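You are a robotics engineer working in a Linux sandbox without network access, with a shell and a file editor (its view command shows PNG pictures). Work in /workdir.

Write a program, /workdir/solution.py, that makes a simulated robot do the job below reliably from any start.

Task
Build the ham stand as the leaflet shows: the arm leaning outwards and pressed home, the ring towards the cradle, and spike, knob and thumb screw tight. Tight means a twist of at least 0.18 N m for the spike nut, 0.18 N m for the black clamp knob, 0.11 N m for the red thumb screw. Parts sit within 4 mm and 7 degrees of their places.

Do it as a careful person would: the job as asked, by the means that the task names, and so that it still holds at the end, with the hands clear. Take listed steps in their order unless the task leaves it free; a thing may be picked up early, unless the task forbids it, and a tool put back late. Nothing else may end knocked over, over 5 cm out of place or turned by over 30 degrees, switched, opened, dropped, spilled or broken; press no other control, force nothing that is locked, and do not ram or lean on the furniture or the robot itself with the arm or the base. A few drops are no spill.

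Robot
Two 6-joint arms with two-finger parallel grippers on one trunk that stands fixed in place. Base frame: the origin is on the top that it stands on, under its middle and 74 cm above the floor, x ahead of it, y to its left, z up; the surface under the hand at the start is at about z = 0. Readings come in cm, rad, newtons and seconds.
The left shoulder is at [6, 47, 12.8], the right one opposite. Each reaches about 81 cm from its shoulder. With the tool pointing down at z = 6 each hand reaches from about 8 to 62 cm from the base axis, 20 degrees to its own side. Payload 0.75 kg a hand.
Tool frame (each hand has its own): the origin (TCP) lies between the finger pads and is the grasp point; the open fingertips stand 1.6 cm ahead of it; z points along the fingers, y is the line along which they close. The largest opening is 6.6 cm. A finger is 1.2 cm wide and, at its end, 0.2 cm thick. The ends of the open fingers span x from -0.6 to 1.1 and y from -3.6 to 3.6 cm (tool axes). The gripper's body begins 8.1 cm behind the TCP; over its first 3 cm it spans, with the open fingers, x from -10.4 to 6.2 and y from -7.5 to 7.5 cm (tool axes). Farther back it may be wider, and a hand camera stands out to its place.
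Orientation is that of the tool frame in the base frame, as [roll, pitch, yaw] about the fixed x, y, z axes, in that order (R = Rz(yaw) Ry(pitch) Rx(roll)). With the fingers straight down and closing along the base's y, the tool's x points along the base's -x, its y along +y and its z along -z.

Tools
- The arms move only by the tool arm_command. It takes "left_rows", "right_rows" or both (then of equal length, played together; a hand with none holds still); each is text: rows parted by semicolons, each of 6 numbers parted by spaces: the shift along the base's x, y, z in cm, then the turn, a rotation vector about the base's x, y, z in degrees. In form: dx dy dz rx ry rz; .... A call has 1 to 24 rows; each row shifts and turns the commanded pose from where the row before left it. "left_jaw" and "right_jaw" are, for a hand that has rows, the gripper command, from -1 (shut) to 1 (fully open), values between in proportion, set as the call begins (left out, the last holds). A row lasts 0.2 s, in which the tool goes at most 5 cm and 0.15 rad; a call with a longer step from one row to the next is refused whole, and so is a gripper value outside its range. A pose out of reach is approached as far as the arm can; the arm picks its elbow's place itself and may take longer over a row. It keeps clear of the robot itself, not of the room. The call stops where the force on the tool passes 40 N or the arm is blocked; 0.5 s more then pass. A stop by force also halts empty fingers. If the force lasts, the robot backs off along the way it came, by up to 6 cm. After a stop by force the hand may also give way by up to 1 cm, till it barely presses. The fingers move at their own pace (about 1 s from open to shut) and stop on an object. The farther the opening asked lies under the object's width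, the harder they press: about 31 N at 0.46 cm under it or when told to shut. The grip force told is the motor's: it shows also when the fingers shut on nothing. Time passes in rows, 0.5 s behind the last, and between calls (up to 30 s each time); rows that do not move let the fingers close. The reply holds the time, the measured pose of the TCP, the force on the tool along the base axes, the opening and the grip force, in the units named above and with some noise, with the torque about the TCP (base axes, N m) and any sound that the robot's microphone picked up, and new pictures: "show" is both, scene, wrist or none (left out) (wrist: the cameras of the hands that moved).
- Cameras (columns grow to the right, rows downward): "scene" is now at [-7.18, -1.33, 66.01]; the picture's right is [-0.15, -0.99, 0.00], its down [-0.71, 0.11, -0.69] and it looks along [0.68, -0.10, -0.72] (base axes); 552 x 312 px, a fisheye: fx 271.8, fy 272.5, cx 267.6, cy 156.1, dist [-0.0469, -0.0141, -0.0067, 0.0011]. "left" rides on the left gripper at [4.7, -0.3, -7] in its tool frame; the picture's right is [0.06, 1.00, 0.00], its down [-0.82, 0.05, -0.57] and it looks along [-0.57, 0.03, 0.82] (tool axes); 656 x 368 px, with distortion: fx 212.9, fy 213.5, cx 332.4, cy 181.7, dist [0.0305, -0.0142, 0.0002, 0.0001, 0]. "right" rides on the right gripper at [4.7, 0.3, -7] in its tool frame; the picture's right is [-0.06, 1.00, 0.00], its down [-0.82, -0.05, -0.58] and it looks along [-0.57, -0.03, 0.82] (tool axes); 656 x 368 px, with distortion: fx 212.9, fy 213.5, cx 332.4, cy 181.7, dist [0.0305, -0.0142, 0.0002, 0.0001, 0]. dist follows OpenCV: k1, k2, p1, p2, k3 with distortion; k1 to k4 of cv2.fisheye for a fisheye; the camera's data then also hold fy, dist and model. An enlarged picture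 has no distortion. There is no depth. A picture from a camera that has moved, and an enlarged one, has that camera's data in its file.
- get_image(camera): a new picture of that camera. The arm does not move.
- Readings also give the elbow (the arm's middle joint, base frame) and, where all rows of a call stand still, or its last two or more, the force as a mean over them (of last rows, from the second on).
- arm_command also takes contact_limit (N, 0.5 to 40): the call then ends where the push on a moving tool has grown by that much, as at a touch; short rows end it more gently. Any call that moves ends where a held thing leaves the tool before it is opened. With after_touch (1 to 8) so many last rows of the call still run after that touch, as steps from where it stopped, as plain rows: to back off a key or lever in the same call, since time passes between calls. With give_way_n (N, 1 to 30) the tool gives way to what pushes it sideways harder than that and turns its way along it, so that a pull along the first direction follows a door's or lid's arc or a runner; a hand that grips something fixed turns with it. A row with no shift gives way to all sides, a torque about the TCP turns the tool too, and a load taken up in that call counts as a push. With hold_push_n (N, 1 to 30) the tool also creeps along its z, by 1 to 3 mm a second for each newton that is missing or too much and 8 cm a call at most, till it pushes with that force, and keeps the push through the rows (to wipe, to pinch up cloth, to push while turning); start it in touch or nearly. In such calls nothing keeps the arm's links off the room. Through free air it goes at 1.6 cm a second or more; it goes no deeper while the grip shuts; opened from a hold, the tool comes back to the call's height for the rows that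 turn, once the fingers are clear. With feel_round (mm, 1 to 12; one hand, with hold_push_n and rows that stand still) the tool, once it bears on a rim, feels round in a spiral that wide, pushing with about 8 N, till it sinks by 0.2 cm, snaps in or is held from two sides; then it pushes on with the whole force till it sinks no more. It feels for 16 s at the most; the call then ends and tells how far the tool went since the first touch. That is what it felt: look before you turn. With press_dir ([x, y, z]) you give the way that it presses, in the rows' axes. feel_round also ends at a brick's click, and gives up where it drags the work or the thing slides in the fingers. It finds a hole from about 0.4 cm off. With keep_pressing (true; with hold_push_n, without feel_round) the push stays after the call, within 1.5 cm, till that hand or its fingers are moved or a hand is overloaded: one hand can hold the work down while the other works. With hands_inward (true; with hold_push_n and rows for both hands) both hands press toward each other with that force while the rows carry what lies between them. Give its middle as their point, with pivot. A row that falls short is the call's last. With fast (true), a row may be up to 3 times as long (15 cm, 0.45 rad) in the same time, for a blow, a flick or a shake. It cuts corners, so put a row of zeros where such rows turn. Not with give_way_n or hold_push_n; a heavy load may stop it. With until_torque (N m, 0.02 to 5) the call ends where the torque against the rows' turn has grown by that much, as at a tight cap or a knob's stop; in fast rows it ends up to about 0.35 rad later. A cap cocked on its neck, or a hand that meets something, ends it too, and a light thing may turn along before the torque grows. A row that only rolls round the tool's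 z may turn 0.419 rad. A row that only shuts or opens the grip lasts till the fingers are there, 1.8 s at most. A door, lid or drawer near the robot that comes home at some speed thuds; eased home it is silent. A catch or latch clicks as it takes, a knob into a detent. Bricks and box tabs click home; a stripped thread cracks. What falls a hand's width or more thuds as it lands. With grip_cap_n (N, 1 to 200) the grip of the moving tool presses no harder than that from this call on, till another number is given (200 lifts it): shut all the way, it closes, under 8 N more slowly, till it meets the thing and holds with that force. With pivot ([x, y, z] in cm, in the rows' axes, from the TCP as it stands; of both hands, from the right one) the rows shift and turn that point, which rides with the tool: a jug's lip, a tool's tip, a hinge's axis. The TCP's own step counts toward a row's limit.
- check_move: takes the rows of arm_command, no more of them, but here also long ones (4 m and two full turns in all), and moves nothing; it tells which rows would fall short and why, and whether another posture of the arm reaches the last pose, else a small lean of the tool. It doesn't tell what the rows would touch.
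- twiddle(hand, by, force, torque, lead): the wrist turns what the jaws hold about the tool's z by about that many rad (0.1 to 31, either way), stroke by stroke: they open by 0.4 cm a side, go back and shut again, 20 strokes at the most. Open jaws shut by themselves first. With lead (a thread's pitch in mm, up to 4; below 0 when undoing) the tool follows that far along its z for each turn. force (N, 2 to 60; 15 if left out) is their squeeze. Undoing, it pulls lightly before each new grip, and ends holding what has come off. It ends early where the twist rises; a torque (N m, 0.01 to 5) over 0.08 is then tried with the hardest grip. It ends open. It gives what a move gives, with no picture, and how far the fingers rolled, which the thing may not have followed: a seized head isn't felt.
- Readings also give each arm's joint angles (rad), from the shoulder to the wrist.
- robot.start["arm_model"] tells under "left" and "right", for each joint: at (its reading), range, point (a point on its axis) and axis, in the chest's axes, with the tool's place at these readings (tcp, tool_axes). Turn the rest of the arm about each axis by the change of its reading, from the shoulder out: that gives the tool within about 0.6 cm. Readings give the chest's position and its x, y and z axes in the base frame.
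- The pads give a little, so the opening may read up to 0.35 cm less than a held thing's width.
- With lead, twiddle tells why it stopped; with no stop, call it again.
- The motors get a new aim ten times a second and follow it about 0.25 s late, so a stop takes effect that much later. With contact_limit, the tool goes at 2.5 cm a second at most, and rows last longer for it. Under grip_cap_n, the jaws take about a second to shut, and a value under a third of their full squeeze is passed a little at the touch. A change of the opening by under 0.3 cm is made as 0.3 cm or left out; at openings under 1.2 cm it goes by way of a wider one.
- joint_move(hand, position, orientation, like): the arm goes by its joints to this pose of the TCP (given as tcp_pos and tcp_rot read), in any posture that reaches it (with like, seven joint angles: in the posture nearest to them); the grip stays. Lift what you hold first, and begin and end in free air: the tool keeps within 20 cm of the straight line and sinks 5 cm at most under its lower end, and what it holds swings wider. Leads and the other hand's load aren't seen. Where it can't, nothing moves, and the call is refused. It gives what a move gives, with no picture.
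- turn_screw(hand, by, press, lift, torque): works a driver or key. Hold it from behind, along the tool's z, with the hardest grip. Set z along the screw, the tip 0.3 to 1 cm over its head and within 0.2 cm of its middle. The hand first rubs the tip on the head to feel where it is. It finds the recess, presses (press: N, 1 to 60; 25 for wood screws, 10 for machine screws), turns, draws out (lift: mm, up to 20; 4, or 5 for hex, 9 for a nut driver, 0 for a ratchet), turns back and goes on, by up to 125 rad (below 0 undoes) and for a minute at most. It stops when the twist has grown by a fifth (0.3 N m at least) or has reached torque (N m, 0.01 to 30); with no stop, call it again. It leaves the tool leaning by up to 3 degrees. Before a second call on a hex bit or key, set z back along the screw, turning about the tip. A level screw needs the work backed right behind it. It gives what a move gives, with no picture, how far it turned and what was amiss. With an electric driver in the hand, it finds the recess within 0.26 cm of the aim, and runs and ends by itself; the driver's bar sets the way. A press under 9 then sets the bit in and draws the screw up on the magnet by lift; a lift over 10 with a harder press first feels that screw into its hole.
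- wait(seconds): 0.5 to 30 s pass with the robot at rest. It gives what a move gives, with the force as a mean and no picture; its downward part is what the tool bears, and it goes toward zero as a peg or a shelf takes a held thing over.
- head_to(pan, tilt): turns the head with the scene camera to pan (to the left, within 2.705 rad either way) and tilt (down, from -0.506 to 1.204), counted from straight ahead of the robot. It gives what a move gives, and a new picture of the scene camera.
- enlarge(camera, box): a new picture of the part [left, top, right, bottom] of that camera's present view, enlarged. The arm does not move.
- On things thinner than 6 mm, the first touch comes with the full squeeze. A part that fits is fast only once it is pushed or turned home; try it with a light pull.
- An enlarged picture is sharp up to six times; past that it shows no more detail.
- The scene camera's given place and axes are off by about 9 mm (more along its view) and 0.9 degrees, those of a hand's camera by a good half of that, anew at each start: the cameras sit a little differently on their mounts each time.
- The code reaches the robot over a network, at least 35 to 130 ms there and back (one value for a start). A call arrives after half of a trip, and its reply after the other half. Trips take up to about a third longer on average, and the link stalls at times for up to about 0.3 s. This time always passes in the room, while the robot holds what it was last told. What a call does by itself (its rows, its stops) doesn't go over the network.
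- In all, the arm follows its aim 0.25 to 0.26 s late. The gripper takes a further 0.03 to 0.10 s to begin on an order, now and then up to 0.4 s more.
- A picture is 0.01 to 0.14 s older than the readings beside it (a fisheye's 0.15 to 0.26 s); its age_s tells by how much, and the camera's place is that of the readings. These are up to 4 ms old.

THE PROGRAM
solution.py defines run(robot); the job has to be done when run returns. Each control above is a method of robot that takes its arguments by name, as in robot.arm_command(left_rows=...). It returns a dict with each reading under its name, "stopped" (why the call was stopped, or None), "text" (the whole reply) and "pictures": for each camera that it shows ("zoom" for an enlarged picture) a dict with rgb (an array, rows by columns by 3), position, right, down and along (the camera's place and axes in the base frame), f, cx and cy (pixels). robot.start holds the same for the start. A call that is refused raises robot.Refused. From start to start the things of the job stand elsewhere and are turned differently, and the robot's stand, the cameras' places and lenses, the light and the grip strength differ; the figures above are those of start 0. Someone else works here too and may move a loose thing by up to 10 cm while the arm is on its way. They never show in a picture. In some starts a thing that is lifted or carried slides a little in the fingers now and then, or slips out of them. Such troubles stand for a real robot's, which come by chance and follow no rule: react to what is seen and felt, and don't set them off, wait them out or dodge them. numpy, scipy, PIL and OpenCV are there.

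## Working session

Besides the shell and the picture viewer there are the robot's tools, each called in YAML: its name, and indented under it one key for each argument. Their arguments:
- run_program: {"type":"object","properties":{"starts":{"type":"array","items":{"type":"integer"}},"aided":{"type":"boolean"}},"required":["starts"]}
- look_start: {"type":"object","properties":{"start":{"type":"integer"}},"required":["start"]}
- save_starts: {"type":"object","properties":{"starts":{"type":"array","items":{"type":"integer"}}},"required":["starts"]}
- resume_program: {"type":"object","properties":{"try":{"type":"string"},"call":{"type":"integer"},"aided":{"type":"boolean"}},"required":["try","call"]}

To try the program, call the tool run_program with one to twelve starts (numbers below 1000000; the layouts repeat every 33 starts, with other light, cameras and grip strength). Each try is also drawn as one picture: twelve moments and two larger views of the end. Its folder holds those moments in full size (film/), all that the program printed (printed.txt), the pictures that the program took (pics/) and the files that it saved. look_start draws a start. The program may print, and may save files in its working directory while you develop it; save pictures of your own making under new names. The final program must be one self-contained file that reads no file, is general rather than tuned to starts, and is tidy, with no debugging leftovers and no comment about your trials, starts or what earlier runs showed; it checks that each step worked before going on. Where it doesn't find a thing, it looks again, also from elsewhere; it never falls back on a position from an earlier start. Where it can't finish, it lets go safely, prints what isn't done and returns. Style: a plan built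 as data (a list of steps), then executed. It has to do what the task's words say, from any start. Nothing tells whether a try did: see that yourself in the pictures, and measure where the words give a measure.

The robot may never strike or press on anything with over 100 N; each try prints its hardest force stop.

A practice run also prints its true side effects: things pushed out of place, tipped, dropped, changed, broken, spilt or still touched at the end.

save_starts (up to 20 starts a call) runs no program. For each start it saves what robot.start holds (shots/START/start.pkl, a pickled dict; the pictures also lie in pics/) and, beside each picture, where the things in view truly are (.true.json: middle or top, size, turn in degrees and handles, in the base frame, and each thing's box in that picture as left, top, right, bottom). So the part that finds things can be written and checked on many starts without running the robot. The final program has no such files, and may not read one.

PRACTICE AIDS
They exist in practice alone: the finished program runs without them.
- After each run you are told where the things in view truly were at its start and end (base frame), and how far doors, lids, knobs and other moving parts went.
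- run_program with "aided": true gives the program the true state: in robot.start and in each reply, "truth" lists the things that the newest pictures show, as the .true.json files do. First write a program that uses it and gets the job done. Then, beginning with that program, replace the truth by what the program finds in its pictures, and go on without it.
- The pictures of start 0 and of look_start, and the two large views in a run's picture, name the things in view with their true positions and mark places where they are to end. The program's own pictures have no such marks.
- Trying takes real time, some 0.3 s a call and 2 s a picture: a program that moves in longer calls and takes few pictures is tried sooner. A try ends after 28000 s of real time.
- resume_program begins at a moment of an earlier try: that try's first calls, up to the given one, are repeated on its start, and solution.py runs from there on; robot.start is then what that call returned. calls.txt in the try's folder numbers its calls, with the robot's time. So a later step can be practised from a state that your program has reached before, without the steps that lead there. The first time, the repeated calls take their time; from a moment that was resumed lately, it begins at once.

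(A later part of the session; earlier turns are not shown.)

```bash
cd /workdir && cat src/70_survey.py src/75_planner.py
```

```text
# ---------------------------------------------------------------- finding things

def soft(value, low, high):
    return np.clip((value - low) / (high - low), 0, 1).astype(np.float32)


def grown(mask, pixels):
    return cv2.dilate(mask, cv2.getStructuringElement(cv2.MORPH_ELLIPSE, (2 * pixels + 1,) * 2))


@dataclass
class Sighting:
    name: str
    place: np.ndarray
    floor: float
    score: float


class Chart(View):
    """Pictures taken from one point, redrawn as a single view straight down onto the table."""

    def __init__(self, views, low, high, scale=8):
        eye, self.scale = views[0].eye, scale       # pixels for each cm
        x, y = (np.arange(top, bottom, -1 / scale) for top, bottom in zip(high, low))
        ground = np.dstack([*np.meshgrid(x, y, indexing='ij'), np.zeros((len(x), len(y)))])
        rgb, self.seen = np.zeros(ground.shape, np.uint8), np.zeros(ground.shape[:2], bool)
        for view in views:
            pixels = view.project(ground)
            inside = view.inside(pixels, 1) & (unit(ground - eye) @ view.camera[:3, 2] > 0.47)
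            rgb[inside] = view.sample(pixels, view.rgb)[inside]
            self.seen |= inside
        super().__init__(dict(rgb=rgb, f=eye[2] * self.scale, cx=(high[1] - eye[1]) * self.scale,
                              cy=(high[0] - eye[0]) * self.scale, position=eye, right=-Y, down=-X, along=-Z))
        self.source, self.mount = views[0].source, views[0].mount + [inv(views[0].camera) @ self.camera]
        self.colours = self.sort_colours()

    def sort_colours(self):
        """For each colour, how much each pixel has it. All are judged against the table's green."""
        logs = np.log(cv2.GaussianBlur(self.rgb.astype(np.float32), (0, 0), 1.3) + 6)
        tone = np.dstack([logs[..., 0] - logs[..., 1], logs[..., 2] - logs[..., 1], logs.mean(axis=2)])
        lit = tone[self.seen & (tone[..., 2] > np.log(50))]
        green = -np.maximum(lit[:, 0] + lit[:, 1], 2 * lit[:, 0] + lit[:, 1] / 3)
        red, blue, light = (tone - np.median(lit[green > np.percentile(green, 96) - 0.1], axis=0)).transpose(2, 0, 1)
        other = np.max([soft(red + blue, 0.06, 0.2), soft(red, 0.15, 0.3), soft(light, -0.9, -1.3)], axis=0)
        bare = (1 - other) * self.seen
        around = cv2.blur(bare * light, (9 * self.scale,) * 2) / (cv2.blur(bare, (9 * self.scale,) * 2) + 0.02)
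        other = np.maximum(other, 0.8 * soft(light - around, -0.3, -0.55))
        gold = soft(red, 0.2, 0.35) * soft(blue + 0.25 * red, -0.1, -0.3)
        scarlet = soft(red, 0.5, 0.8) * (1 - gold)
        grey = other * (1 - gold) * (1 - scarlet)
        return {'any': other, 'gold': gold, 'red': scarlet, 'grey': grey, 'black': grey * soft(light, -0.7, -1.1)}

    def point(self, pixel, height=0.0):
        """Where the ray through a pixel has this height."""
        ray = self.camera[:3, :3] @ np.r_[(pixel - self.middle) / self.focal, 1]
        return self.eye + ray * (height - self.eye[2]) / ray[2]

    def table_top(self):
        """The top of the table, as a flat box."""
        bare = cv2.morphologyEx(np.uint8(self.seen & (self.colours['any'] < 0.3)), cv2.MORPH_OPEN, np.ones((15, 15)))
        outline = max(cv2.findContours(bare, cv2.RETR_EXTERNAL, cv2.CHAIN_APPROX_SIMPLE)[0], key=cv2.contourArea)
        corners = np.array([self.point(pixel) for pixel in cv2.boxPoints(cv2.minAreaRect(outline))])
        frame = pose(corners.mean(axis=0), rot(Z * wrap(heading(corners[1] - corners[0]), np.pi / 2)))
        return box(*np.ptp(apply(inv(frame), corners), axis=0)[:2], -1, 0, frame=frame)

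    def spots(self, kind, free, count):
        """The pixels round which there is the most of a kind's colour."""
        width = kind.shape.radius * self.scale / 2
        small = cv2.resize(self.colours[kind.colour] * free, None, fx=0.25, fy=0.25, interpolation=cv2.INTER_AREA)
        density = cv2.GaussianBlur(small, (0, 0), width / 4)
        rows, columns = np.nonzero((density == grown(density, int(width / 2))) & (density > 0.15))
        return [np.array([columns[index], rows[index]]) * 4 + 1.5 for index in np.argsort(-density[rows, columns])[:count]]

    def overlay(self, kind, guess, other, free):
        """Slides a pose to where its silhouette agrees best with what stands out from the table."""
        middle = apply(guess, kind.shape.centre)
        pixels, slack = self.project(apply(guess, kind.shape.points)), int(kind.shape.radius * self.scale * 0.6) + 4
        low, size = pixels.min(axis=0).astype(int) - self.scale, np.ptp(pixels, axis=0).astype(int) + 2 * self.scale + 1
        inside = self.silhouette(kind.shape.moved(guess), low, tuple(size[::-1])).astype(np.float32)
        rows, columns = (np.arange(low[axis] - slack, low[axis] + size[axis] + slack) for axis in (1, 0))
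        common, covered, seen, around = (
            cv2.matchTemplate(image.take(rows, 0, mode='clip').take(columns, 1, mode='clip'), mask, cv2.TM_CCORR)
            for image, mask in ((other * self.colours[kind.colour], inside), (other, inside), (free, inside),
                                (other, grown(inside, self.scale - 1) - inside)))
        agreement = (common + 2 * covered) / 3 / (np.maximum(seen, min(0.6 * inside.sum(), 140 * self.scale ** 2)) + around)
        row, column = np.unravel_index(agreement.argmax(), agreement.shape)
        moved = self.point(self.project(middle) + [column - slack, row - slack], middle[2])
        return agreement.max(), common[row, column] / max(seen[row, column], 1), pose(moved - middle) @ guess

    def sightings(self, name, free, blockers, floor, count):
        """The likeliest places of a thing among the free pixels."""
        kind, result = KINDS[name], []
        other = self.colours['any'] * free
        for pixel in self.spots(kind, free, count):
            for up in kind.rests:
                height = floor + apply(kind.rest(up), kind.shape.centre)[2]
                guesses = sorted((self.overlay(kind, shift(z=floor) @ kind.rest(up, self.point(pixel, height)[:2], yaw),
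                                               other, free) for yaw in kind.yaws(up, np.pi / 12)), key=lambda guess: -guess[0])
                for agreement, colour, guess in guesses[:4]:
                    if agreement > max(0.38, guesses[0][0] - 0.15) and colour > 0.4:
                        place, _, support = fit(kind.shape, guess, spread((1, 1, 0.7), (0.03, 0.03, 0.2)), [self],
                                                blockers=blockers, reach=self.scale / 2 + kind.shape.radius / 2)
                        middle = apply(place, kind.shape.centre)
                        place = shift(z=floor) @ kind.settled(pose(self.point(self.project(middle), height) - middle) @ place)
                        score = self.overlay(kind, place, other, free)[0] + support - 0.2 * (up is not kind.rests[0])
                        result.append(Sighting(name, place, floor, score))
        return result


BY_SIZE = (('leaflet',), ('base',), ('holder', 'arm', 'dish', 'cradle', 'ring'), ('spacer', 'knob', 'nut', 'washer', 'screw'))


def recognise(world, eyes, chart, refuted=()):
    """Lays the things that the world lacks into it, as far as the chart shows them."""
    for group in BY_SIZE:
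        names = [name for name in group if name not in world.carrier]
        if not names:
            continue
        frame, half, _ = world.table
        top = eyes.aimed(chart).silhouette(block(*2 * half[:2] - 1.5, -0.1, 0).moved(frame @ shift(z=0.5))) * chart.seen
        blockers = world.shapes(without=None) + ROBOT_SHAPES
        free = np.float32(top > grown(np.max([chart.silhouette(shape) for shape in blockers], axis=0), int(0.6 * chart.scale)))
        found = [sighting for name in names for sighting in chart.sightings(name, free, blockers, 0.0, 2 + len(names))]
        taken = np.zeros_like(top)
        for sighting in sorted(found, key=lambda sighting: -sighting.score):
            mask = chart.silhouette(KINDS[sighting.name].shape.moved(sighting.place))
            doubted = any(name == sighting.name and np.linalg.norm(point - sighting.place[:3, 3]) < 4 for name, point in refuted)
            if (sighting.name not in world.carrier and sighting.score > 0.95 and not doubted
                    and (mask & taken).sum() < 0.3 * mask.sum()):
                taken |= mask
                world.lay(sighting.name, sighting.place, 2.0, 3 * DEG)
                eyes.anchor(chart, sighting)


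# ---------------------------------------------------------------- planning where to hold a part and where to put it

STAND_OFF = 4.0     # how far the hand is drawn back to look at what it takes or has left


@dataclass
class Berth:
    """A pose in which a part stays when the hand lets go: on the table or in a seat."""
    place: np.ndarray
    seat: Seat = None
    cost: float = 0.0

    @property
    def rise(self):
        return self.seat.gates[0] + 0.8 if self.seat else 1.5


@dataclass
class Hold:
    """A hand's grasp on a part at a berth. The spin is a turn after which the part looks the same."""
    side: str
    grasp: Grasp
    spin: np.ndarray
    berth: Berth


def actual_grasp(world, name):
    side, in_hand = world.carrier[name], world.belief.poses[name]
    square = angle_between(in_hand[:3, 2], -Z) < 10 * DEG and np.linalg.norm(inv(in_hand)[:2, 3]) < 0.6
    return Grasp(inv(in_hand), world.openings[side], 0.0, square)


def free_spots(world, name, avoid=()):
    """Places on the table with room for a part, well spread, each with what it costs to use it."""
    spots = np.array(list(product(np.arange(10, 50, 2.0), np.arange(-56, 57, 2.0), [1.0])))
    room = np.minimum(distances(world.obstacles(ignore=[name]) + list(avoid), spots).min(axis=0), world.inland(spots) - 5)
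    room -= KINDS[name].shape.radius
    costs = 0.5 * np.maximum(5 - room, 0) + 0.03 * np.linalg.norm(spots - world.place(name)[:3, 3], axis=1)
    costs[room < 1.5] = np.inf
    chosen = []
    while np.isfinite(costs.min()) and len(chosen) < 40:
        chosen.append((spots[costs.argmin(), :2], costs.min()))
        costs[np.linalg.norm(spots - spots[costs.argmin()], axis=1) < 7] = np.inf
    return chosen


def table_berths(world, name, ups, avoid=()):
    kind = KINDS[name]
    return [Berth(kind.rest(up, spot, yaw), None, cost + 3 * (kind.round and abs(up[2]) < 0.9))
            for spot, cost in free_spots(world, name, avoid) for up in ups for yaw in kind.yaws(up, np.pi / 6)]


def seat_berth(world, seat, cost=0.0):
    return Berth(world.place(seat.carrier) @ seat.place, seat, cost)


class Regrasps:
    """Finds the easiest way, by one grasp or several, from where a part is to one of the goals."""

    def __init__(self, world, name, start, goals, stops, grasps=None, ignore=()):
        self.name, self.kind, self.berths, self.goals = name, KINDS[name], [start] + goals + stops, len(goals)
        self.holder = world.carrier[name] if start is None else None
        self.grasps = (grasps or self.kind.grasps) + ([actual_grasp(world, name)] if start is None else [])
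        self.tools = self.kind.spins[None] @ np.array([grasp.tool for grasp in self.grasps])[:, None]
        self.boxes, self.over_table = world.obstacles(ignore=[name, *ignore]), {}
        self.costs = np.array([self.ease(berth) for berth in self.berths], np.float32)
        if start is None:
            self.costs[0, list(SIDES).index(self.holder), -1] = 0

    def ease(self, berth):
        """For each hand, grasp and spin: how awkward the arm's posture is at this berth."""
        costs = np.full((2, *self.tools.shape[:2]), np.inf)
        if berth is None:
            return costs
        level = tuple(berth.place[2].round(3))
        if level not in self.over_table:
            heights = berth.place[2] @ self.tools
            corners = np.array([np.pad(hand_corners(grasp.opening), ((0, 0), (0, 1)), constant_values=1)
                                for grasp in self.grasps])
            lowest = heights @ corners.transpose(0, 2, 1) - 0.4 * (corners[:, None, :, 2] < -5)
            self.over_table[level] = (lowest.min(axis=2) > 0.02) & (heights[..., 2] < -0.3)
        usable = self.over_table[level]
        if berth.seat and berth.seat.torque:
            usable = usable & np.array([grasp.square for grasp in self.grasps])[:, None]
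        tools = berth.place @ self.tools[usable]
        tilt = np.arccos(np.clip(-tools[:, 2, 2], -1, 1))
        for index, side in enumerate(SIDES):
            if np.linalg.norm(berth.place[:3, 3] - shoulder(side)) < 82:
                joints = joints_for(side, np.array([tools, shift(z=berth.rise) @ tools, tools @ shift(z=-STAND_OFF)]))
                spare = (leeway(joints) + [[0], [0], [0.08]]).min(axis=0)
                cost = 12 * np.maximum(0.3 - spare, 0) + 2 * tilt ** 2 + 0.1 * joints[0, :, 5] ** 2 + joints[0, :, 3] ** 2
                costs[index][usable] = np.where(spare > 0.02, cost, np.inf)
        return costs

    def crowding(self, hold):
        """The added cost of things near the hand."""
        tool = hold.berth.place @ hold.spin @ hold.grasp.tool
        joints = joints_for(hold.side, np.array([tool, tool @ shift(z=-STAND_OFF), shift(z=hold.berth.rise) @ tool]))
        space = Space(hold.side, self.boxes, hold.grasp.opening)
        room = space.room(joints[0])
        if room > -0.05:
            room = min(room, *(space.room(others) for others in joints[1:]))
        return np.inf if room < -0.05 else 4 * max(0.0, 1.2 - room) + 10 * max(0.0, 0.3 - room)

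    def cheapest(self, best):
        """The cost of the cheapest way, and its holds as (berth, hand and grasp)."""
        extra = np.tile([8 + grasp.cost for grasp in self.grasps], 2)
        stay = np.array([berth.cost if berth else 0 for berth in self.berths])
        reached, rounds, found = np.r_[0, np.full(len(best) - 1, np.inf)], [], (np.inf, None)
        for _ in range(4 if len(best) > self.goals + 1 else 1):
            picks = reached[:, None] + best
            puts = picks.min(axis=0) + extra + best
            rounds.append((picks.argmin(axis=0), puts.argmin(axis=1)))
            reached = np.r_[np.inf, (puts.min(axis=1) + stay)[1:]]
            berth = 1 + reached[1:1 + self.goals].argmin()
            if reached[berth] < found[0]:
                found = (reached[berth], [])
                for sources, grasps in rounds[::-1]:
                    found[1][:0] = [(sources[grasps[berth]], grasps[berth]), (berth, grasps[berth])]
                    berth = sources[grasps[berth]]
            reached[1:1 + self.goals] = np.inf
            if reached.min() + 8 > found[0]:
                break
        return found

    def solve(self):
        """The cost and the holds. What stands near a hold is only looked at once the hold seems worth having."""
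        costs = self.costs.reshape(len(self.berths), -1, self.kind.turns)
        best, checked = costs.min(axis=2), np.zeros(costs.shape, bool)
        checked[0] = self.holder is not None
        while True:
            total, way = self.cheapest(best)
            if way is None:
                return np.inf, []
            holds, sure = [], True
            for berth, option in way:
                side, grasp = list(SIDES)[option // len(self.grasps)], self.grasps[option % len(self.grasps)]
                while True:
                    spin = costs[berth, option].argmin()
                    hold = Hold(side, grasp, self.kind.spins[spin], self.berths[berth])
                    if checked[berth, option, spin] or np.isinf(costs[berth, option, spin]):
                        break
                    costs[berth, option, spin] += self.crowding(hold)
                    checked[berth, option, spin] = True
                sure &= costs[berth, option, spin] < best[berth, option] + 0.2
                best[berth, option] = costs[berth, option, spin]
                holds.append(hold)
            if sure:
                return total, holds


def plan_holds(world, name, goals, avoid=()):
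    """The holds that bring a part to one of the goals: where it is taken, where it is put, and so on."""
    kind, carrier = KINDS[name], world.carrier[name]
    start = None if carrier in SIDES else Berth(world.place(name), world.seats.get(name))
    lodgings = [seat_berth(world, seat) for seat in HOLDER_SEATS.get(name, []) if 'holder' in world.carrier]
    as_it_lies = kind.settled(world.place(name))[2, :3]
    likely = [up for up in kind.rests if max(up @ as_it_lies, up @ Z, up @ kind.rests[0]) > 0.99]
    cost, holds = Regrasps(world, name, start, goals, []).solve()
    for ups, enough in ((likely, 19), (kind.rests, np.inf)):
        if cost >= enough:
            cost, holds = Regrasps(world, name, start, goals, table_berths(world, name, ups, avoid) + lodgings).solve()
    if not holds:
        raise Trouble(f'no hand can bring the {name} to its place')
    return holds


# ---------------------------------------------------------------- planning how to draw the base within reach

GYRATION = 20.0     # how far from its middle the base's friction acts


def seat_on_base(name):
    return np.eye(4) if name == 'base' else seat_on_base(SEATS[name].carrier) @ SEATS[name].place


def spare_reach(places):
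    """For each pose of the base and each threaded part: by how much the nearer hand outreaches it from above."""
    wrists = np.array([(seat_on_base(name) @ shift(z=seat.gates[0] + STAND_OFF + WRIST + TIP + 1.6))[:, 3]
                       for name, seat in SEATS.items() if seat.torque])
    wrists = (places @ wrists.T).swapaxes(-1, -2)[..., :3]
    reach = np.min([np.linalg.norm(wrists - shoulder(side), axis=-1) for side in SIDES], axis=0)
    return np.minimum(UPPER_ARM + FOREARM - 0.5 - reach, np.linalg.norm(wrists[..., :2], axis=-1) - 13)


def dragged(place, handle, way):
    """The poses through which the base slides when a point of it is drawn along the way."""
    path = [place]
    for _ in range(8):
        lever = np.cross(Z, path[-1][:3, :3] @ handle) / GYRATION
        pull = np.linalg.solve(np.eye(3) + np.outer(lever, lever), way / 8)
        path.append(nudge(path[-1], np.r_[pull, Z * (lever @ pull) / GYRATION]))


@dataclass
class Drag:
    hold: Hold
    handle: np.ndarray
    path: np.ndarray
    in_the_way: list


def plan_drag(world):
    """The drag that brings the threads best within reach for the least upset."""
    def awkwardness(place):
        return np.sum(np.maximum(3.5 - spare_reach(place), 0) ** 1.5)

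    start, options = world.place('base'), []
    for x, way in product((STUD_X, SOCKET_X), product(range(-20, 21, 2), range(-24, 25, 2), [0])):
        path = dragged(start, x * X, np.array(way, float))
        options.append((awkwardness(path[-1]) + 0.15 * np.linalg.norm(way), x * X, np.array(way, float), path))
    rim = block(38, 15, 0.5, PLATE_TOP).cloud(1.5)
    fixed = ROBOT_BOXES + world.walls + [part for name in ('holder', 'leaflet') for part in world.boxes(name)]
    loose = [name for name in SEATS if world.carrier.get(name, '') is None]
    best = (awkwardness(start) - 1, None)
    for cost, handle, way, path in sorted(options, key=lambda option: option[0]):
        if cost >= best[0]:
            break
        swept = [apply(place, rim) for place in path[::2]]

        def crowds(boxes, margin):
            gaps = np.array([distances(boxes, points).min(axis=1) for points in swept])
            return np.any(gaps < np.minimum(gaps[0] - 0.2, margin + 0.1 * np.linalg.norm(way)))

        if crowds(fixed, 1.5) or world.inland(swept[-1]).min() < 2:
            continue
        in_the_way = [name for name in loose if crowds(world.boxes(name), 2.5)]
        grasps = [grasp for grasp in KINDS['base'].grasps if abs(grasp.tool[0, 3] - handle[0]) < 2
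                  and abs((start @ grasp.tool)[:3, 1] @ unit(way)) > 0.7]
        cost += 2.5 * len(in_the_way)
        if cost < best[0] and grasps:
            ease, holds = Regrasps(world, 'base', Berth(start), [Berth(path[-1])], [], grasps, in_the_way).solve()
            if holds and cost + 0.3 * (ease - 8) < best[0]:
                best = (cost + 0.3 * (ease - 8), Drag(holds[0], handle, path, in_the_way))
    if best[1] is None:
        raise Trouble('the base cannot be drawn within reach')
    return best[1]
```

```bash
cd /workdir && cat src/80_looker.py src/85_worker.py
```

```text
# ---------------------------------------------------------------- looking about

def facing(yaw, tilt=0.0):
    """The tool's axes with the fingers down, the camera on the side of yaw, and tilted towards it."""
    return rot(Z * yaw) @ rot(X * np.pi) @ rot(Y * tilt)


class Looker:
    """Keeps the world up to date by the cameras of the head and the hands."""

    def __init__(self, robot):
        self.world, self.hands, self.parked = World(), {}, set()
        self.belief = self.world.belief
        for side in SIDES:
            self.hands[side] = Hand(robot, self.world, side, self.hands)
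        self.eyes = Eyes(robot, self.world, self.hands)
        self.random = np.random.default_rng(0)
        self.refuted = []       # things with places where they seemed to be, but were not

    def park(self, keep=None):
        for side, hand in self.hands.items():
            if side != keep and side not in self.parked:
                hand.travel(pose((24, 50 * SIDES[side], 32), facing(np.pi)), margin=3)
                self.parked.add(side)

    def use(self, side):
        """The hand of this side, with the other one out of its way."""
        self.park(keep=side)
        self.parked.discard(side)
        return self.hands[side]

    def look_at(self, hand, name, border=1.0):
        """Makes sure of a thing. True if it has not moved."""
        view = self.eyes.shoot(hand.side, apply(self.world.place(name), KINDS[name].cloud), border)
        verdict = self.eyes.observe(view, name, wary=True)
        if verdict == 'gone':
            raise Lost(name)
        return verdict != 'moved'

    def look_from(self, side, target, distance, scatter):
        """Brings a hand's camera this far from a point, from a direction chosen by chance. False if it cannot."""
        space = self.hands[side].space()
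        for attempt in range(600):
            lean = np.r_[self.random.normal(0, scatter + attempt / 1500, 2), 0]
            axes = rot(lean) @ facing(self.random.uniform(0, 2 * np.pi), 0.3)
            tool = pose(target - axes @ (LENS[:3, 3] + distance * unit(Z - 0.45 * X)), axes)
            joints = joints_for(side, tool)
            if leeway(joints) > 0.1 and space.room(joints) > 2.9:
                self.use(side).travel(tool, WIDEST, margin=3)
                return True
        return False

    def scan_from_head(self):
        self.park()
        tiles = [np.array(list(product((x, x + 42), (y, y + 50), (0,)))) for x in (-8, 30) for y in (-73, -25, 23)]
        chart = Chart([self.eyes.shoot('scene')] + [self.eyes.shoot('scene', tile, 0) for tile in tiles], (-18, -90), (86, 82))
        if self.world.table is None:
            self.world.stand_at(chart.table_top())
        recognise(self.world, self.eyes, chart, self.refuted)

    def scan_from_hand(self, point, half, distance):
        """Searches a square of the table with the nearer hand's camera."""
        target = np.r_[point[:2], 0]
        side = min(SIDES, key=lambda side: np.linalg.norm(shoulder(side) - target))
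        if self.look_from(side, target, distance, 0.1):
            view = self.eyes.shoot(side, np.array(oblong(2 * half, 2 * half, 0, *target[:2])), 0)
            recognise(self.world, self.eyes, Chart([view], target[:2] - half, target[:2] + half, 200 // half))

    def find(self, name):
        """Looks for a thing where it was last seen, then from the head, then all over the table from the hands."""
        last = self.world.last_seen.pop(name, None)
        if last is not None:
            self.scan_from_hand(last, 14, 27)
            if name not in self.world.carrier:
                self.refuted.append((name, last))
        if name not in self.world.carrier:
            self.scan_from_head()
        for point in product((8, 32, 54), (-16, 16, -48, 48)):
            if name not in self.world.carrier:
                self.scan_from_hand(point, 22, 32)
        if name not in self.world.carrier:
            self.refuted.clear()
            raise Trouble(f'the {name} is nowhere to be seen')

    def survey(self):
        for side in SIDES:
            self.eyes.observe_fingers(self.eyes.wide[side])
        self.eyes.turn_head(0.0, 1.05)
        self.scan_from_head()
        if 'base' not in self.world.carrier:
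            self.find('base')

    def calibrate(self, side):
        """Learns the arm's errors from how the base and the fingers look in several postures."""
        good = 0
        for _ in range(8):
            target = apply(self.world.place('base'), [self.random.uniform(-12, 12), 0, PLATE_TOP])
            if self.look_from(side, target, self.random.uniform(22, 28), 0.35):
                view = self.eyes.shoot(side)
                good += self.eyes.observe(view, 'base', wary=good > 1) in ('there', 'moved')
                if good < 3:
                    self.eyes.observe_fingers(view)
                if good == 4:
                    return
        raise Lost('base')

    def find_all(self):
        for name in KINDS:
            if name not in self.world.carrier and name != 'leaflet':
                self.find(name)


# ---------------------------------------------------------------- handling

class Worker(Looker):
    """Takes parts and puts them where they belong."""

    def shut_on(self, name, hold):
        """Brings the open fingers round a thing and shuts them. Returns the hand."""
        hand, grasp = self.use(hold.side), hold.grasp

        def tool(back=0.0):
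            return self.world.place(name) @ hold.spin @ grasp.tool @ shift(z=-back)

        hand.travel(tool(STAND_OFF), grasp.opening)
        aim = tool()
        self.look_at(hand, name, 2.5)
        if np.linalg.norm(gap(tool(), aim) * [1, 1, 1, 8, 8, 8]) > 3:
            raise Trouble(f'the {name} lies otherwise than planned')
        hand.slide(tool(2.1))
        hand.settle(tool(2.1), within=0.15)
        self.look_at(hand, name)
        hand.slide(tool(0.5))
        hand.settle(tool(0.5), tries=3)
        hand.push(tool())
        hand.jaw(0, grip_cap_n=200)
        if not -0.5 < hand.opening - grasp.width < 0.35:
            hand.jaw(grasp.opening)
            hand.slide(hand.tool @ shift(z=-STAND_OFF))
            self.belief.loosen(name, 0.25 * self.world.mishap(name))
            raise Trouble(f'the fingers did not get hold of the {name}')
        return hand

    def pick(self, name, hold):
        hand = self.shut_on(name, hold)
        self.world.take(name, hand.side, inv(hold.spin @ hold.grasp.tool))
        hand.slide(shift(z=hold.berth.rise) @ hand.tool)
        self.look_at(hand, name)

    def put(self, name, hold):
        hand, berth, seat = self.use(hold.side), hold.berth, hold.berth.seat

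        def tool(height, twist=0.0):
            place = self.world.seat_place(seat) if seat else berth.place
            return shift(z=height) @ place @ turn(Z * twist) @ hold.spin @ inv(self.belief.poses[name])

        if seat is None:
            hand.travel(tool(berth.rise))
            self.belief.loosen(name, self.world.slip(name))
            if not self.look_at(hand, name):
                return
            hand.slide(tool(0.35))
            hand.settle(tool(0.35), self.world.place(name)[:3, 3], 0.15, 3)
            hand.push(tool(-0.12))
        else:
            if seat.torque:
                first, last = self.stroke(hand, name, hold.grasp)
                hold.spin = turn(Z * first)
            if not self.sight(hand, name, berth, tool(berth.rise)):
                return
            self.insert(hand, name, seat, tool)
            if seat.torque:
                height = self.height_of(name, seat) - 0.4
                hand.drive(hand.joints_to(np.array([tool(height + LEAD * twist, twist)
                                                    for twist in np.linspace(0, last - first, 12)])))
        self.let_go(hand, name, hold)

    def sight(self, hand, name, berth, hover):
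        """Looks at the part and its seat together, from as near to the hovering pose as a clear view allows.

        True if the part has not slid in the fingers."""
        seat, world, wide = berth.seat, self.world, self.eyes.wide[hand.side]
        gate = apply(berth.place, (seat.gates[0] + KINDS[name].shape.points[:, 2].min()) * Z)
        marks = gate + np.r_[circle(0.8, 0, 6), circle(0.8, -1.2, 6)] * [1, 1, seat.carrier != 'holder']
        blockers = [shape.moved(shift(y=sign * hand.opening / 2)) for sign, shape in FINGERS.items()]
        blockers.append(KINDS[name].shape.moved(self.belief.poses[name]))
        space, best = hand.space(), (-np.inf, hover)
        wide.camera = self.belief.locate(wide.mount)
        for x, y, z in product(range(-8, 9), range(-6, 7, 2), (0.3, 2)):
            tool = shift(*(hover[:3, :2] @ [x, y] * [1, 1, 0] + z * Z)) @ hover
            local = apply(inv(tool), marks)
            hidden = np.any([shape.hides(wide.eye, local) for shape in blockers] + [~wide.inside(wide.project(local), 12)], axis=0)
            merit = -12 * hidden.mean() - np.linalg.norm([x, y, z]) / 2
            if merit > best[0]:
                joints = joints_for(hand.side, tool)
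                if leeway(joints) > 0 and space.room(joints) > 0.7:
                    best = merit, tool
        hand.travel(best[1])
        self.belief.loosen(name, world.slip(name))
        view = self.eyes.shoot(hand.side, np.r_[apply(world.place(name), KINDS[name].cloud), marks, marks - 2 * Z])
        verdict = self.eyes.observe(view, name, wary=True)
        if verdict == 'gone':
            raise Lost(name)
        for other in [other for other in world.carrier if other != name and world.root(other) == world.root(seat.carrier)]:
            if self.eyes.observe(view, other, wary=other == 'holder') == 'gone' and other == 'holder':
                raise Lost(other)
        return verdict != 'moved'

    def height_of(self, name, seat):
        return (inv(self.world.seat_place(seat)) @ self.world.place(name))[2, 3]

    def insert(self, hand, name, seat, tool):
        """Lowers a part through the gates of its seat, and feels round for the way where it catches."""
        hand.slide(tool(seat.gates[0] + 0.8))
        if name == 'arm':
            view = self.eyes.shoot('scene', self.world.place(name)[None, :3, 3], 9)
            for other in (seat.carrier, name):
                self.eyes.observe(view, other)
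        for gate in seat.gates:
            if self.height_of(name, seat) < gate - 0.3:
                continue
            hand.slide(tool(gate + 0.35))
            hand.settle(tool(gate + 0.35), self.world.place(name)[:3, 3], (0.06, 0.06, 0.15), 4)
            hand.push(tool(gate - 0.6), 0.3)
            self.note(name, seat, 'through gate %.2f' % gate)
            for _ in range(0 if seat.torque else 2):
                if self.height_of(name, seat) > gate - 0.28:
                    hand.send(np.zeros((3, 6)), hold_push_n=6, feel_round=3, press_dir=[0, 0, -1])
                    self.note(name, seat, 'felt')
            if self.height_of(name, seat) > gate - (0.1 if seat.torque else 0.25):
                self.withdraw(hand, name, seat)
        if not seat.torque:
            hand.push(tool(-0.2), 0.8)
            self.note(name, seat, 'down')
            if self.height_of(name, seat) > (0.8 if name == 'arm' else 1.6 if name == 'washer' else 0.3):
                self.withdraw(hand, name, seat)

    def withdraw(self, hand, name, seat):
        hand.slide(shift(z=seat.gates[0] + 1.2 - self.height_of(name, seat)) @ hand.tool)
        self.belief.loosen(name, 0.1 * self.world.mishap(name))
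        self.belief.loosen(hand.side + ' play', spread(0.15, 0))
        raise Trouble(f'the {name} does not go onto the {seat.carrier}')

    def let_go(self, hand, name, hold):
        world, seat, place = self.world, hold.berth.seat, self.world.place(name)
        hand.jaw(min(WIDEST, hand.opening + 1.5))
        if seat and (seat.torque or name == 'arm'):
            world.seat(name, seat, inv(world.seat_place(seat)) @ place, spread(0.1, 2 * DEG))
        elif seat:
            world.seat(name, seat, hold.spin, spread((0.08, 0.08, 0.06), np.array([1.5, 1.5, 3]) * DEG))
        else:
            world.lay(name, KINDS[name].settled(place), 0.15, 2 * DEG)
        hand.tally()
        hand.slide(hand.tool @ shift(z=-STAND_OFF))
        if seat and seat.carrier == 'arm':
            world.may_sag()
            if name != 'ring':
                self.look_at(hand, 'ring', 2)
        self.look_at(hand, name, 2)

    def is_on(self, name):
        """Whether a part is on its seat as well as it can be before it is pressed home or clamped."""
        seat = SEATS[name]
        if self.world.seats.get(name) is not seat:
            return False
        place, kind = inv(seat.place) @ self.belief.poses[name], KINDS[name]
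        tilt, yaw = angle_between(place[:3, 2], Z), abs(wrap(heading(place[:3, 0]), 2 * np.pi / kind.turns))
        if seat.torque:
            return place[2, 3] < seat.gates[0] - 0.1 and tilt < 6 * DEG
        if seat.carrier == 'arm':
            return place[2, 3] < 1.5 and tilt < 42 * DEG and yaw < 12 * DEG
        return place[2, 3] < (0.8 if name == 'arm' else 0.3) and tilt < 6 * DEG and (kind.round or yaw < 7 * DEG)

    def bring(self, name, goals, done, avoid=()):
        """Takes a part, by as many grasps as it needs, to one of the goals."""
        for _ in range(14):
            if name not in self.world.carrier:
                self.find(name)
            if done():
                return
            holds = plan_holds(self.world, name, goals(), avoid)
            if self.world.carrier[name] in SIDES:
                self.put(name, holds[1])
            else:
                self.pick(name, holds[0])
        raise Trouble(f'the {name} does not stay where it is put')

    def fit(self, name):
        """Puts a part on its seat, and first any earlier one that has come off."""
        for part in list(SEATS)[:list(SEATS).index(name) + 1]:
            if part == name or part not in self.world.seats:
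                self.bring(part, lambda: [seat_berth(self.world, SEATS[part])], lambda: self.is_on(part))

    def set_aside(self, name, avoid):
        """Puts a part down on the table, clear of these boxes."""
        def clear():
            return (self.world.carrier[name] is None
                    and distances(avoid, apply(self.world.place(name), KINDS[name].cloud)).min() > 0)

        def berths():
            return table_berths(self.world, name, [KINDS[name].settled(self.world.place(name))[2, :3]], avoid)

        self.bring(name, berths, clear, avoid)

    def draw_base(self):
        """Slides the base, if need be, to where the hands can turn the nut, the knob and the screw from above."""
        world = self.world
        for _ in range(5):
            if spare_reach(world.place('base')).min() > 1.0:
                return
            drag = plan_drag(world)
            for name in drag.in_the_way:
                self.set_aside(name, [box(44, 21, 0, 3, frame=place) for place in drag.path])
            hand = self.shut_on('base', drag.hold)
            start, grip = hand.tool, inv(drag.path[0]) @ hand.tool
            hand.drive(subdivide(hand.side, hand.joints_to(shift(z=0.25) @ drag.path @ grip), 0.8, 0.1))
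            moved = hand.tool @ inv(start) @ world.place('base')
            hand.command([hand.joints])
            hand.jaw(drag.hold.grasp.opening)
            hand.aim = hand.goal = hand.joints
            world.lay('base', KINDS['base'].settled(moved), 0.4, 0.0)
            turning = np.r_[np.cross(drag.handle, Z), Z] * 6 * DEG
            self.belief.loosen('base', np.outer(turning, turning))
            hand.slide(hand.tool @ shift(z=-STAND_OFF))
            for _ in range(2):
                if self.look_from(hand.side, world.middle('base'), 28, 0.25):
                    self.look_at(hand, 'base')
        raise Trouble('the base does not come within reach')

    def press(self, name):
        """Presses the arm home with the fingertips astride its stud."""
        self.fit(name)
        berth = Berth(self.world.place(name))
        holds = Regrasps(self.world, name, berth, [berth], [], PRESSES).solve()[1]
        if not holds:
            raise Trouble(f'no hand can press on the {name}')
        hand, grasp = self.use(holds[0].side), holds[0].grasp

        def tool(height):
            return shift(z=height) @ self.world.place(name) @ grasp.tool

        hand.travel(tool(STAND_OFF), grasp.opening)
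        self.look_at(hand, name)
        hand.slide(tool(0.7))
        hand.settle(tool(0.7))
        hand.push(tool(-0.1))
        for force in (15, 28):
            hand.send(np.zeros((8, 6)), hold_push_n=force, press_dir=[0, 0, -1])
        hand.slide(tool(STAND_OFF))
        self.world.seat(name, SEATS[name])
        self.look_at(hand, name)
        if self.height_of(name, SEATS[name]) > 0.2:
            raise Trouble(f'the {name} is not home')

    def stroke(self, hand, name, grasp):
        """From where to where the hand can turn a part clockwise on its seat."""
        world, twists = self.world, np.arange(-36, 36) * 5 * DEG
        joints = joints_for(hand.side, world.seat_place(SEATS[name]) @ spins(Z, twists) @ grasp.tool)
        order = np.argsort(joints[:, 5])
        boxes = world.obstacles(hand.side, [name])
        if 'ring' in world.seats:
            boxes += [(world.seat_place(SEATS['ring']) @ frame, *sizes) for frame, *sizes in KINDS['ring'].boxes]
        space = Space(hand.side, boxes, grasp.width + 0.9)
        free = [leeway(q) > 0.03 and space.room(q) > 0.1 for q in joints[order]]
        edges = np.flatnonzero(np.diff(np.r_[0, free, 0])).reshape(-1, 2)
        if not len(edges):
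            raise Trouble(f'there is no room to turn the {name}')
        first, last = max(edges, key=lambda edge: edge[1] - edge[0])
        return twists[order[first]], twists[order[first]] - (last - first - 1) * 5 * DEG

    def tighten(self, name):
        """Screws a part down with a light grip, stroke by stroke, then draws it up."""
        self.fit(name)
        world, seat, kind = self.world, SEATS[name], KINDS[name]
        berth = Berth(world.place(name), seat)
        holds = Regrasps(world, name, berth, [berth], []).solve()[1]
        if not holds:
            raise Trouble(f'no hand can turn the {name}')
        hand, grasp = self.use(holds[0].side), holds[0].grasp
        first, last = self.stroke(hand, name, grasp)
        opening, period = grasp.width + 0.9, 1e-3 if kind.round else 2 * np.pi / kind.turns

        def tool(twist, lift=0.0):
            return world.seat_place(seat) @ shift(z=self.height_of(name, seat) + lift) @ turn(Z * twist) @ grasp.tool

        def arc(start, end, lead=0.0):
            return hand.joints_to(np.array([tool(twist, lead * (twist - start))
                                            for twist in np.linspace(start, end, 2 + int(abs(end - start) / 0.3))[1:]]))

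        def twist_now():
            yaw = heading((inv(world.seat_place(seat)) @ hand.tool @ inv(grasp.tool))[:3, 0])
            return (first + last) / 2 + wrap(yaw - (first + last) / 2)

        def grip_twist():
            return first - (first + 0.1 - heading(self.belief.poses[name][:3, 0])) % period + 0.1 * (not kind.round)

        hand.travel(tool(grip_twist(), STAND_OFF), opening)
        self.look_at(hand, name)
        hand.slide(tool(grip_twist(), 0.5))
        turned, unseen, tight = 0.0, 0.0, False
        for _ in range(80):
            start = grip_twist()
            hand.settle(tool(start), tries=3)
            hand.jaw(0, grip_cap_n=12)
            op = hand.opening
            stopped = hand.drive(arc(start, last, LEAD), until_torque=0.1)
            tight = (stopped or hand.twist() > 0.1) and self.draw_up(hand, seat.torque)
            angle = start - twist_now()
            print('  stroke %.2f' % angle, 'h %.2f' % self.height_of(name, seat), 'T %.2f' % hand.twist(), 'op', op, hand.opening, tight)
            hand.jaw(opening, grip_cap_n=200)
            hand.tally()
            self.belief.poses[name] = self.belief.poses[name] @ shift(z=-LEAD * angle) @ turn(-Z * angle)
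            self.belief.loosen(name, spread((0, 0, 0.5 * LEAD * angle), (0, 0, 0.03)))
            turned, unseen = turned + angle, unseen + angle
            if tight or turned * LEAD > seat.gates[0] + 0.5:
                break
            hand.follow(arc(twist_now(), grip_twist()))
            if unseen > 12 or stopped:
                unseen = 0.0
                self.look_at(hand, name)
        hand.slide(shift(z=STAND_OFF) @ hand.tool)
        if tight and seat.carrier == 'arm':
            for other in ('ring', 'washer'):
                world.seat(other, SEATS[other])
            self.look_at(hand, 'ring')
        self.belief.loosen(name, spread((0, 0, 0.1), 0))
        self.look_at(hand, name)
        print(name, world.off_seat(name) / np.repeat([1, DEG], 3))
        if not tight or self.height_of(name, seat) > 0.3:
            raise Trouble(f'the {name} is not tight on its seat')

    def draw_up(self, hand, torque):
        """Turns on in small steps with the full grip. True if the twist has reached the torque with some to spare."""
        hand.jaw(0, grip_cap_n=200)
        twists = [0.0]
        while len(twists) < 24 and hand.joints[5] < HIGHEST[5] + 0.08:
            hand.command([hand.aim + (0.035 if twists[-1] < 0.1 else 0.02) * np.eye(6)[5]])
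            twists.append(hand.twist())
            if np.mean(twists[-2:]) > 1.5 * torque + 0.04 or len(twists) > 8 and max(twists) < 0.08:
                break
        print('   twists', np.round(twists, 2))
        return np.mean(twists[-2:]) > 1.2 * torque + 0.04

    def note(self, name, seat, text):
        rel = inv(self.world.place(seat.carrier) @ seat.place) @ self.world.place(name)
        hand = self.hands[self.world.carrier[name]]
        print('  ', name, text, rel[:3, 3], 'axis', (rel[:2, 2] / DEG).round(1), 'yaw %.1f' % (heading(rel[:3, 0]) / DEG),
              'F', hand.reply[hand.side + '_force'], 'op', hand.opening)

    def empty_hands(self):
        """Lowers whatever the fingers may still hold onto a free part of the table, and opens them."""
        for side, hand in self.hands.items():
            name = self.world.held_by(side)
            if name:
                if hand.opening > min(grasp.width for grasp in KINDS[name].grasps) - 0.6:
                    self.set_down(self.use(side), name)
                self.world.forget(name)
                hand.jaw(WIDEST)
                hand.slide(hand.tool @ shift(z=-STAND_OFF))

    def set_down(self, hand, name):
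        """Lowers a thing whose pose in the fingers is in doubt till it, or the hand, touches the table."""
        space, tool = hand.space(), hand.tool
        height = tool[2, 3] - apply(tool, space.points)[:, 2].min()
        for spot, _ in free_spots(self.world, name):
            over = pose(np.r_[spot, height + 3], tool[:3, :3])
            joints = joints_for(hand.side, np.array([over, shift(z=-3) @ over]))
            if leeway(joints).min() > 0 and space.room(joints[0]) > 2.5:
                hand.travel(over)
                hand.push(shift(z=-2.5) @ over)
                hand.push(shift(z=-5) @ over, contact_limit=8)
                return

    def recover(self, trouble):
        if isinstance(trouble, Lost):
            if self.world.carrier.get(trouble.name) in SIDES:
                self.empty_hands()
            elif trouble.name not in self.world.carrier.values():
                self.world.forget(trouble.name)
        for name in ('base', 'holder'):
            if name not in self.world.carrier and name in self.world.last_seen:
                self.find(name)

    def inspect(self):
        """With the hands clear, makes sure that every part is in its place."""
        self.park()
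        for names in (list(SEATS)[:4], list(SEATS)[4:]):
            view = self.eyes.shoot('scene', np.array([self.world.middle(name) for name in names]), 7)
            for name in names:
                verdict = self.eyes.observe(view, name)
                print('inspect', name, verdict, self.world.off_seat(name) / np.repeat([1, DEG], 3))
```

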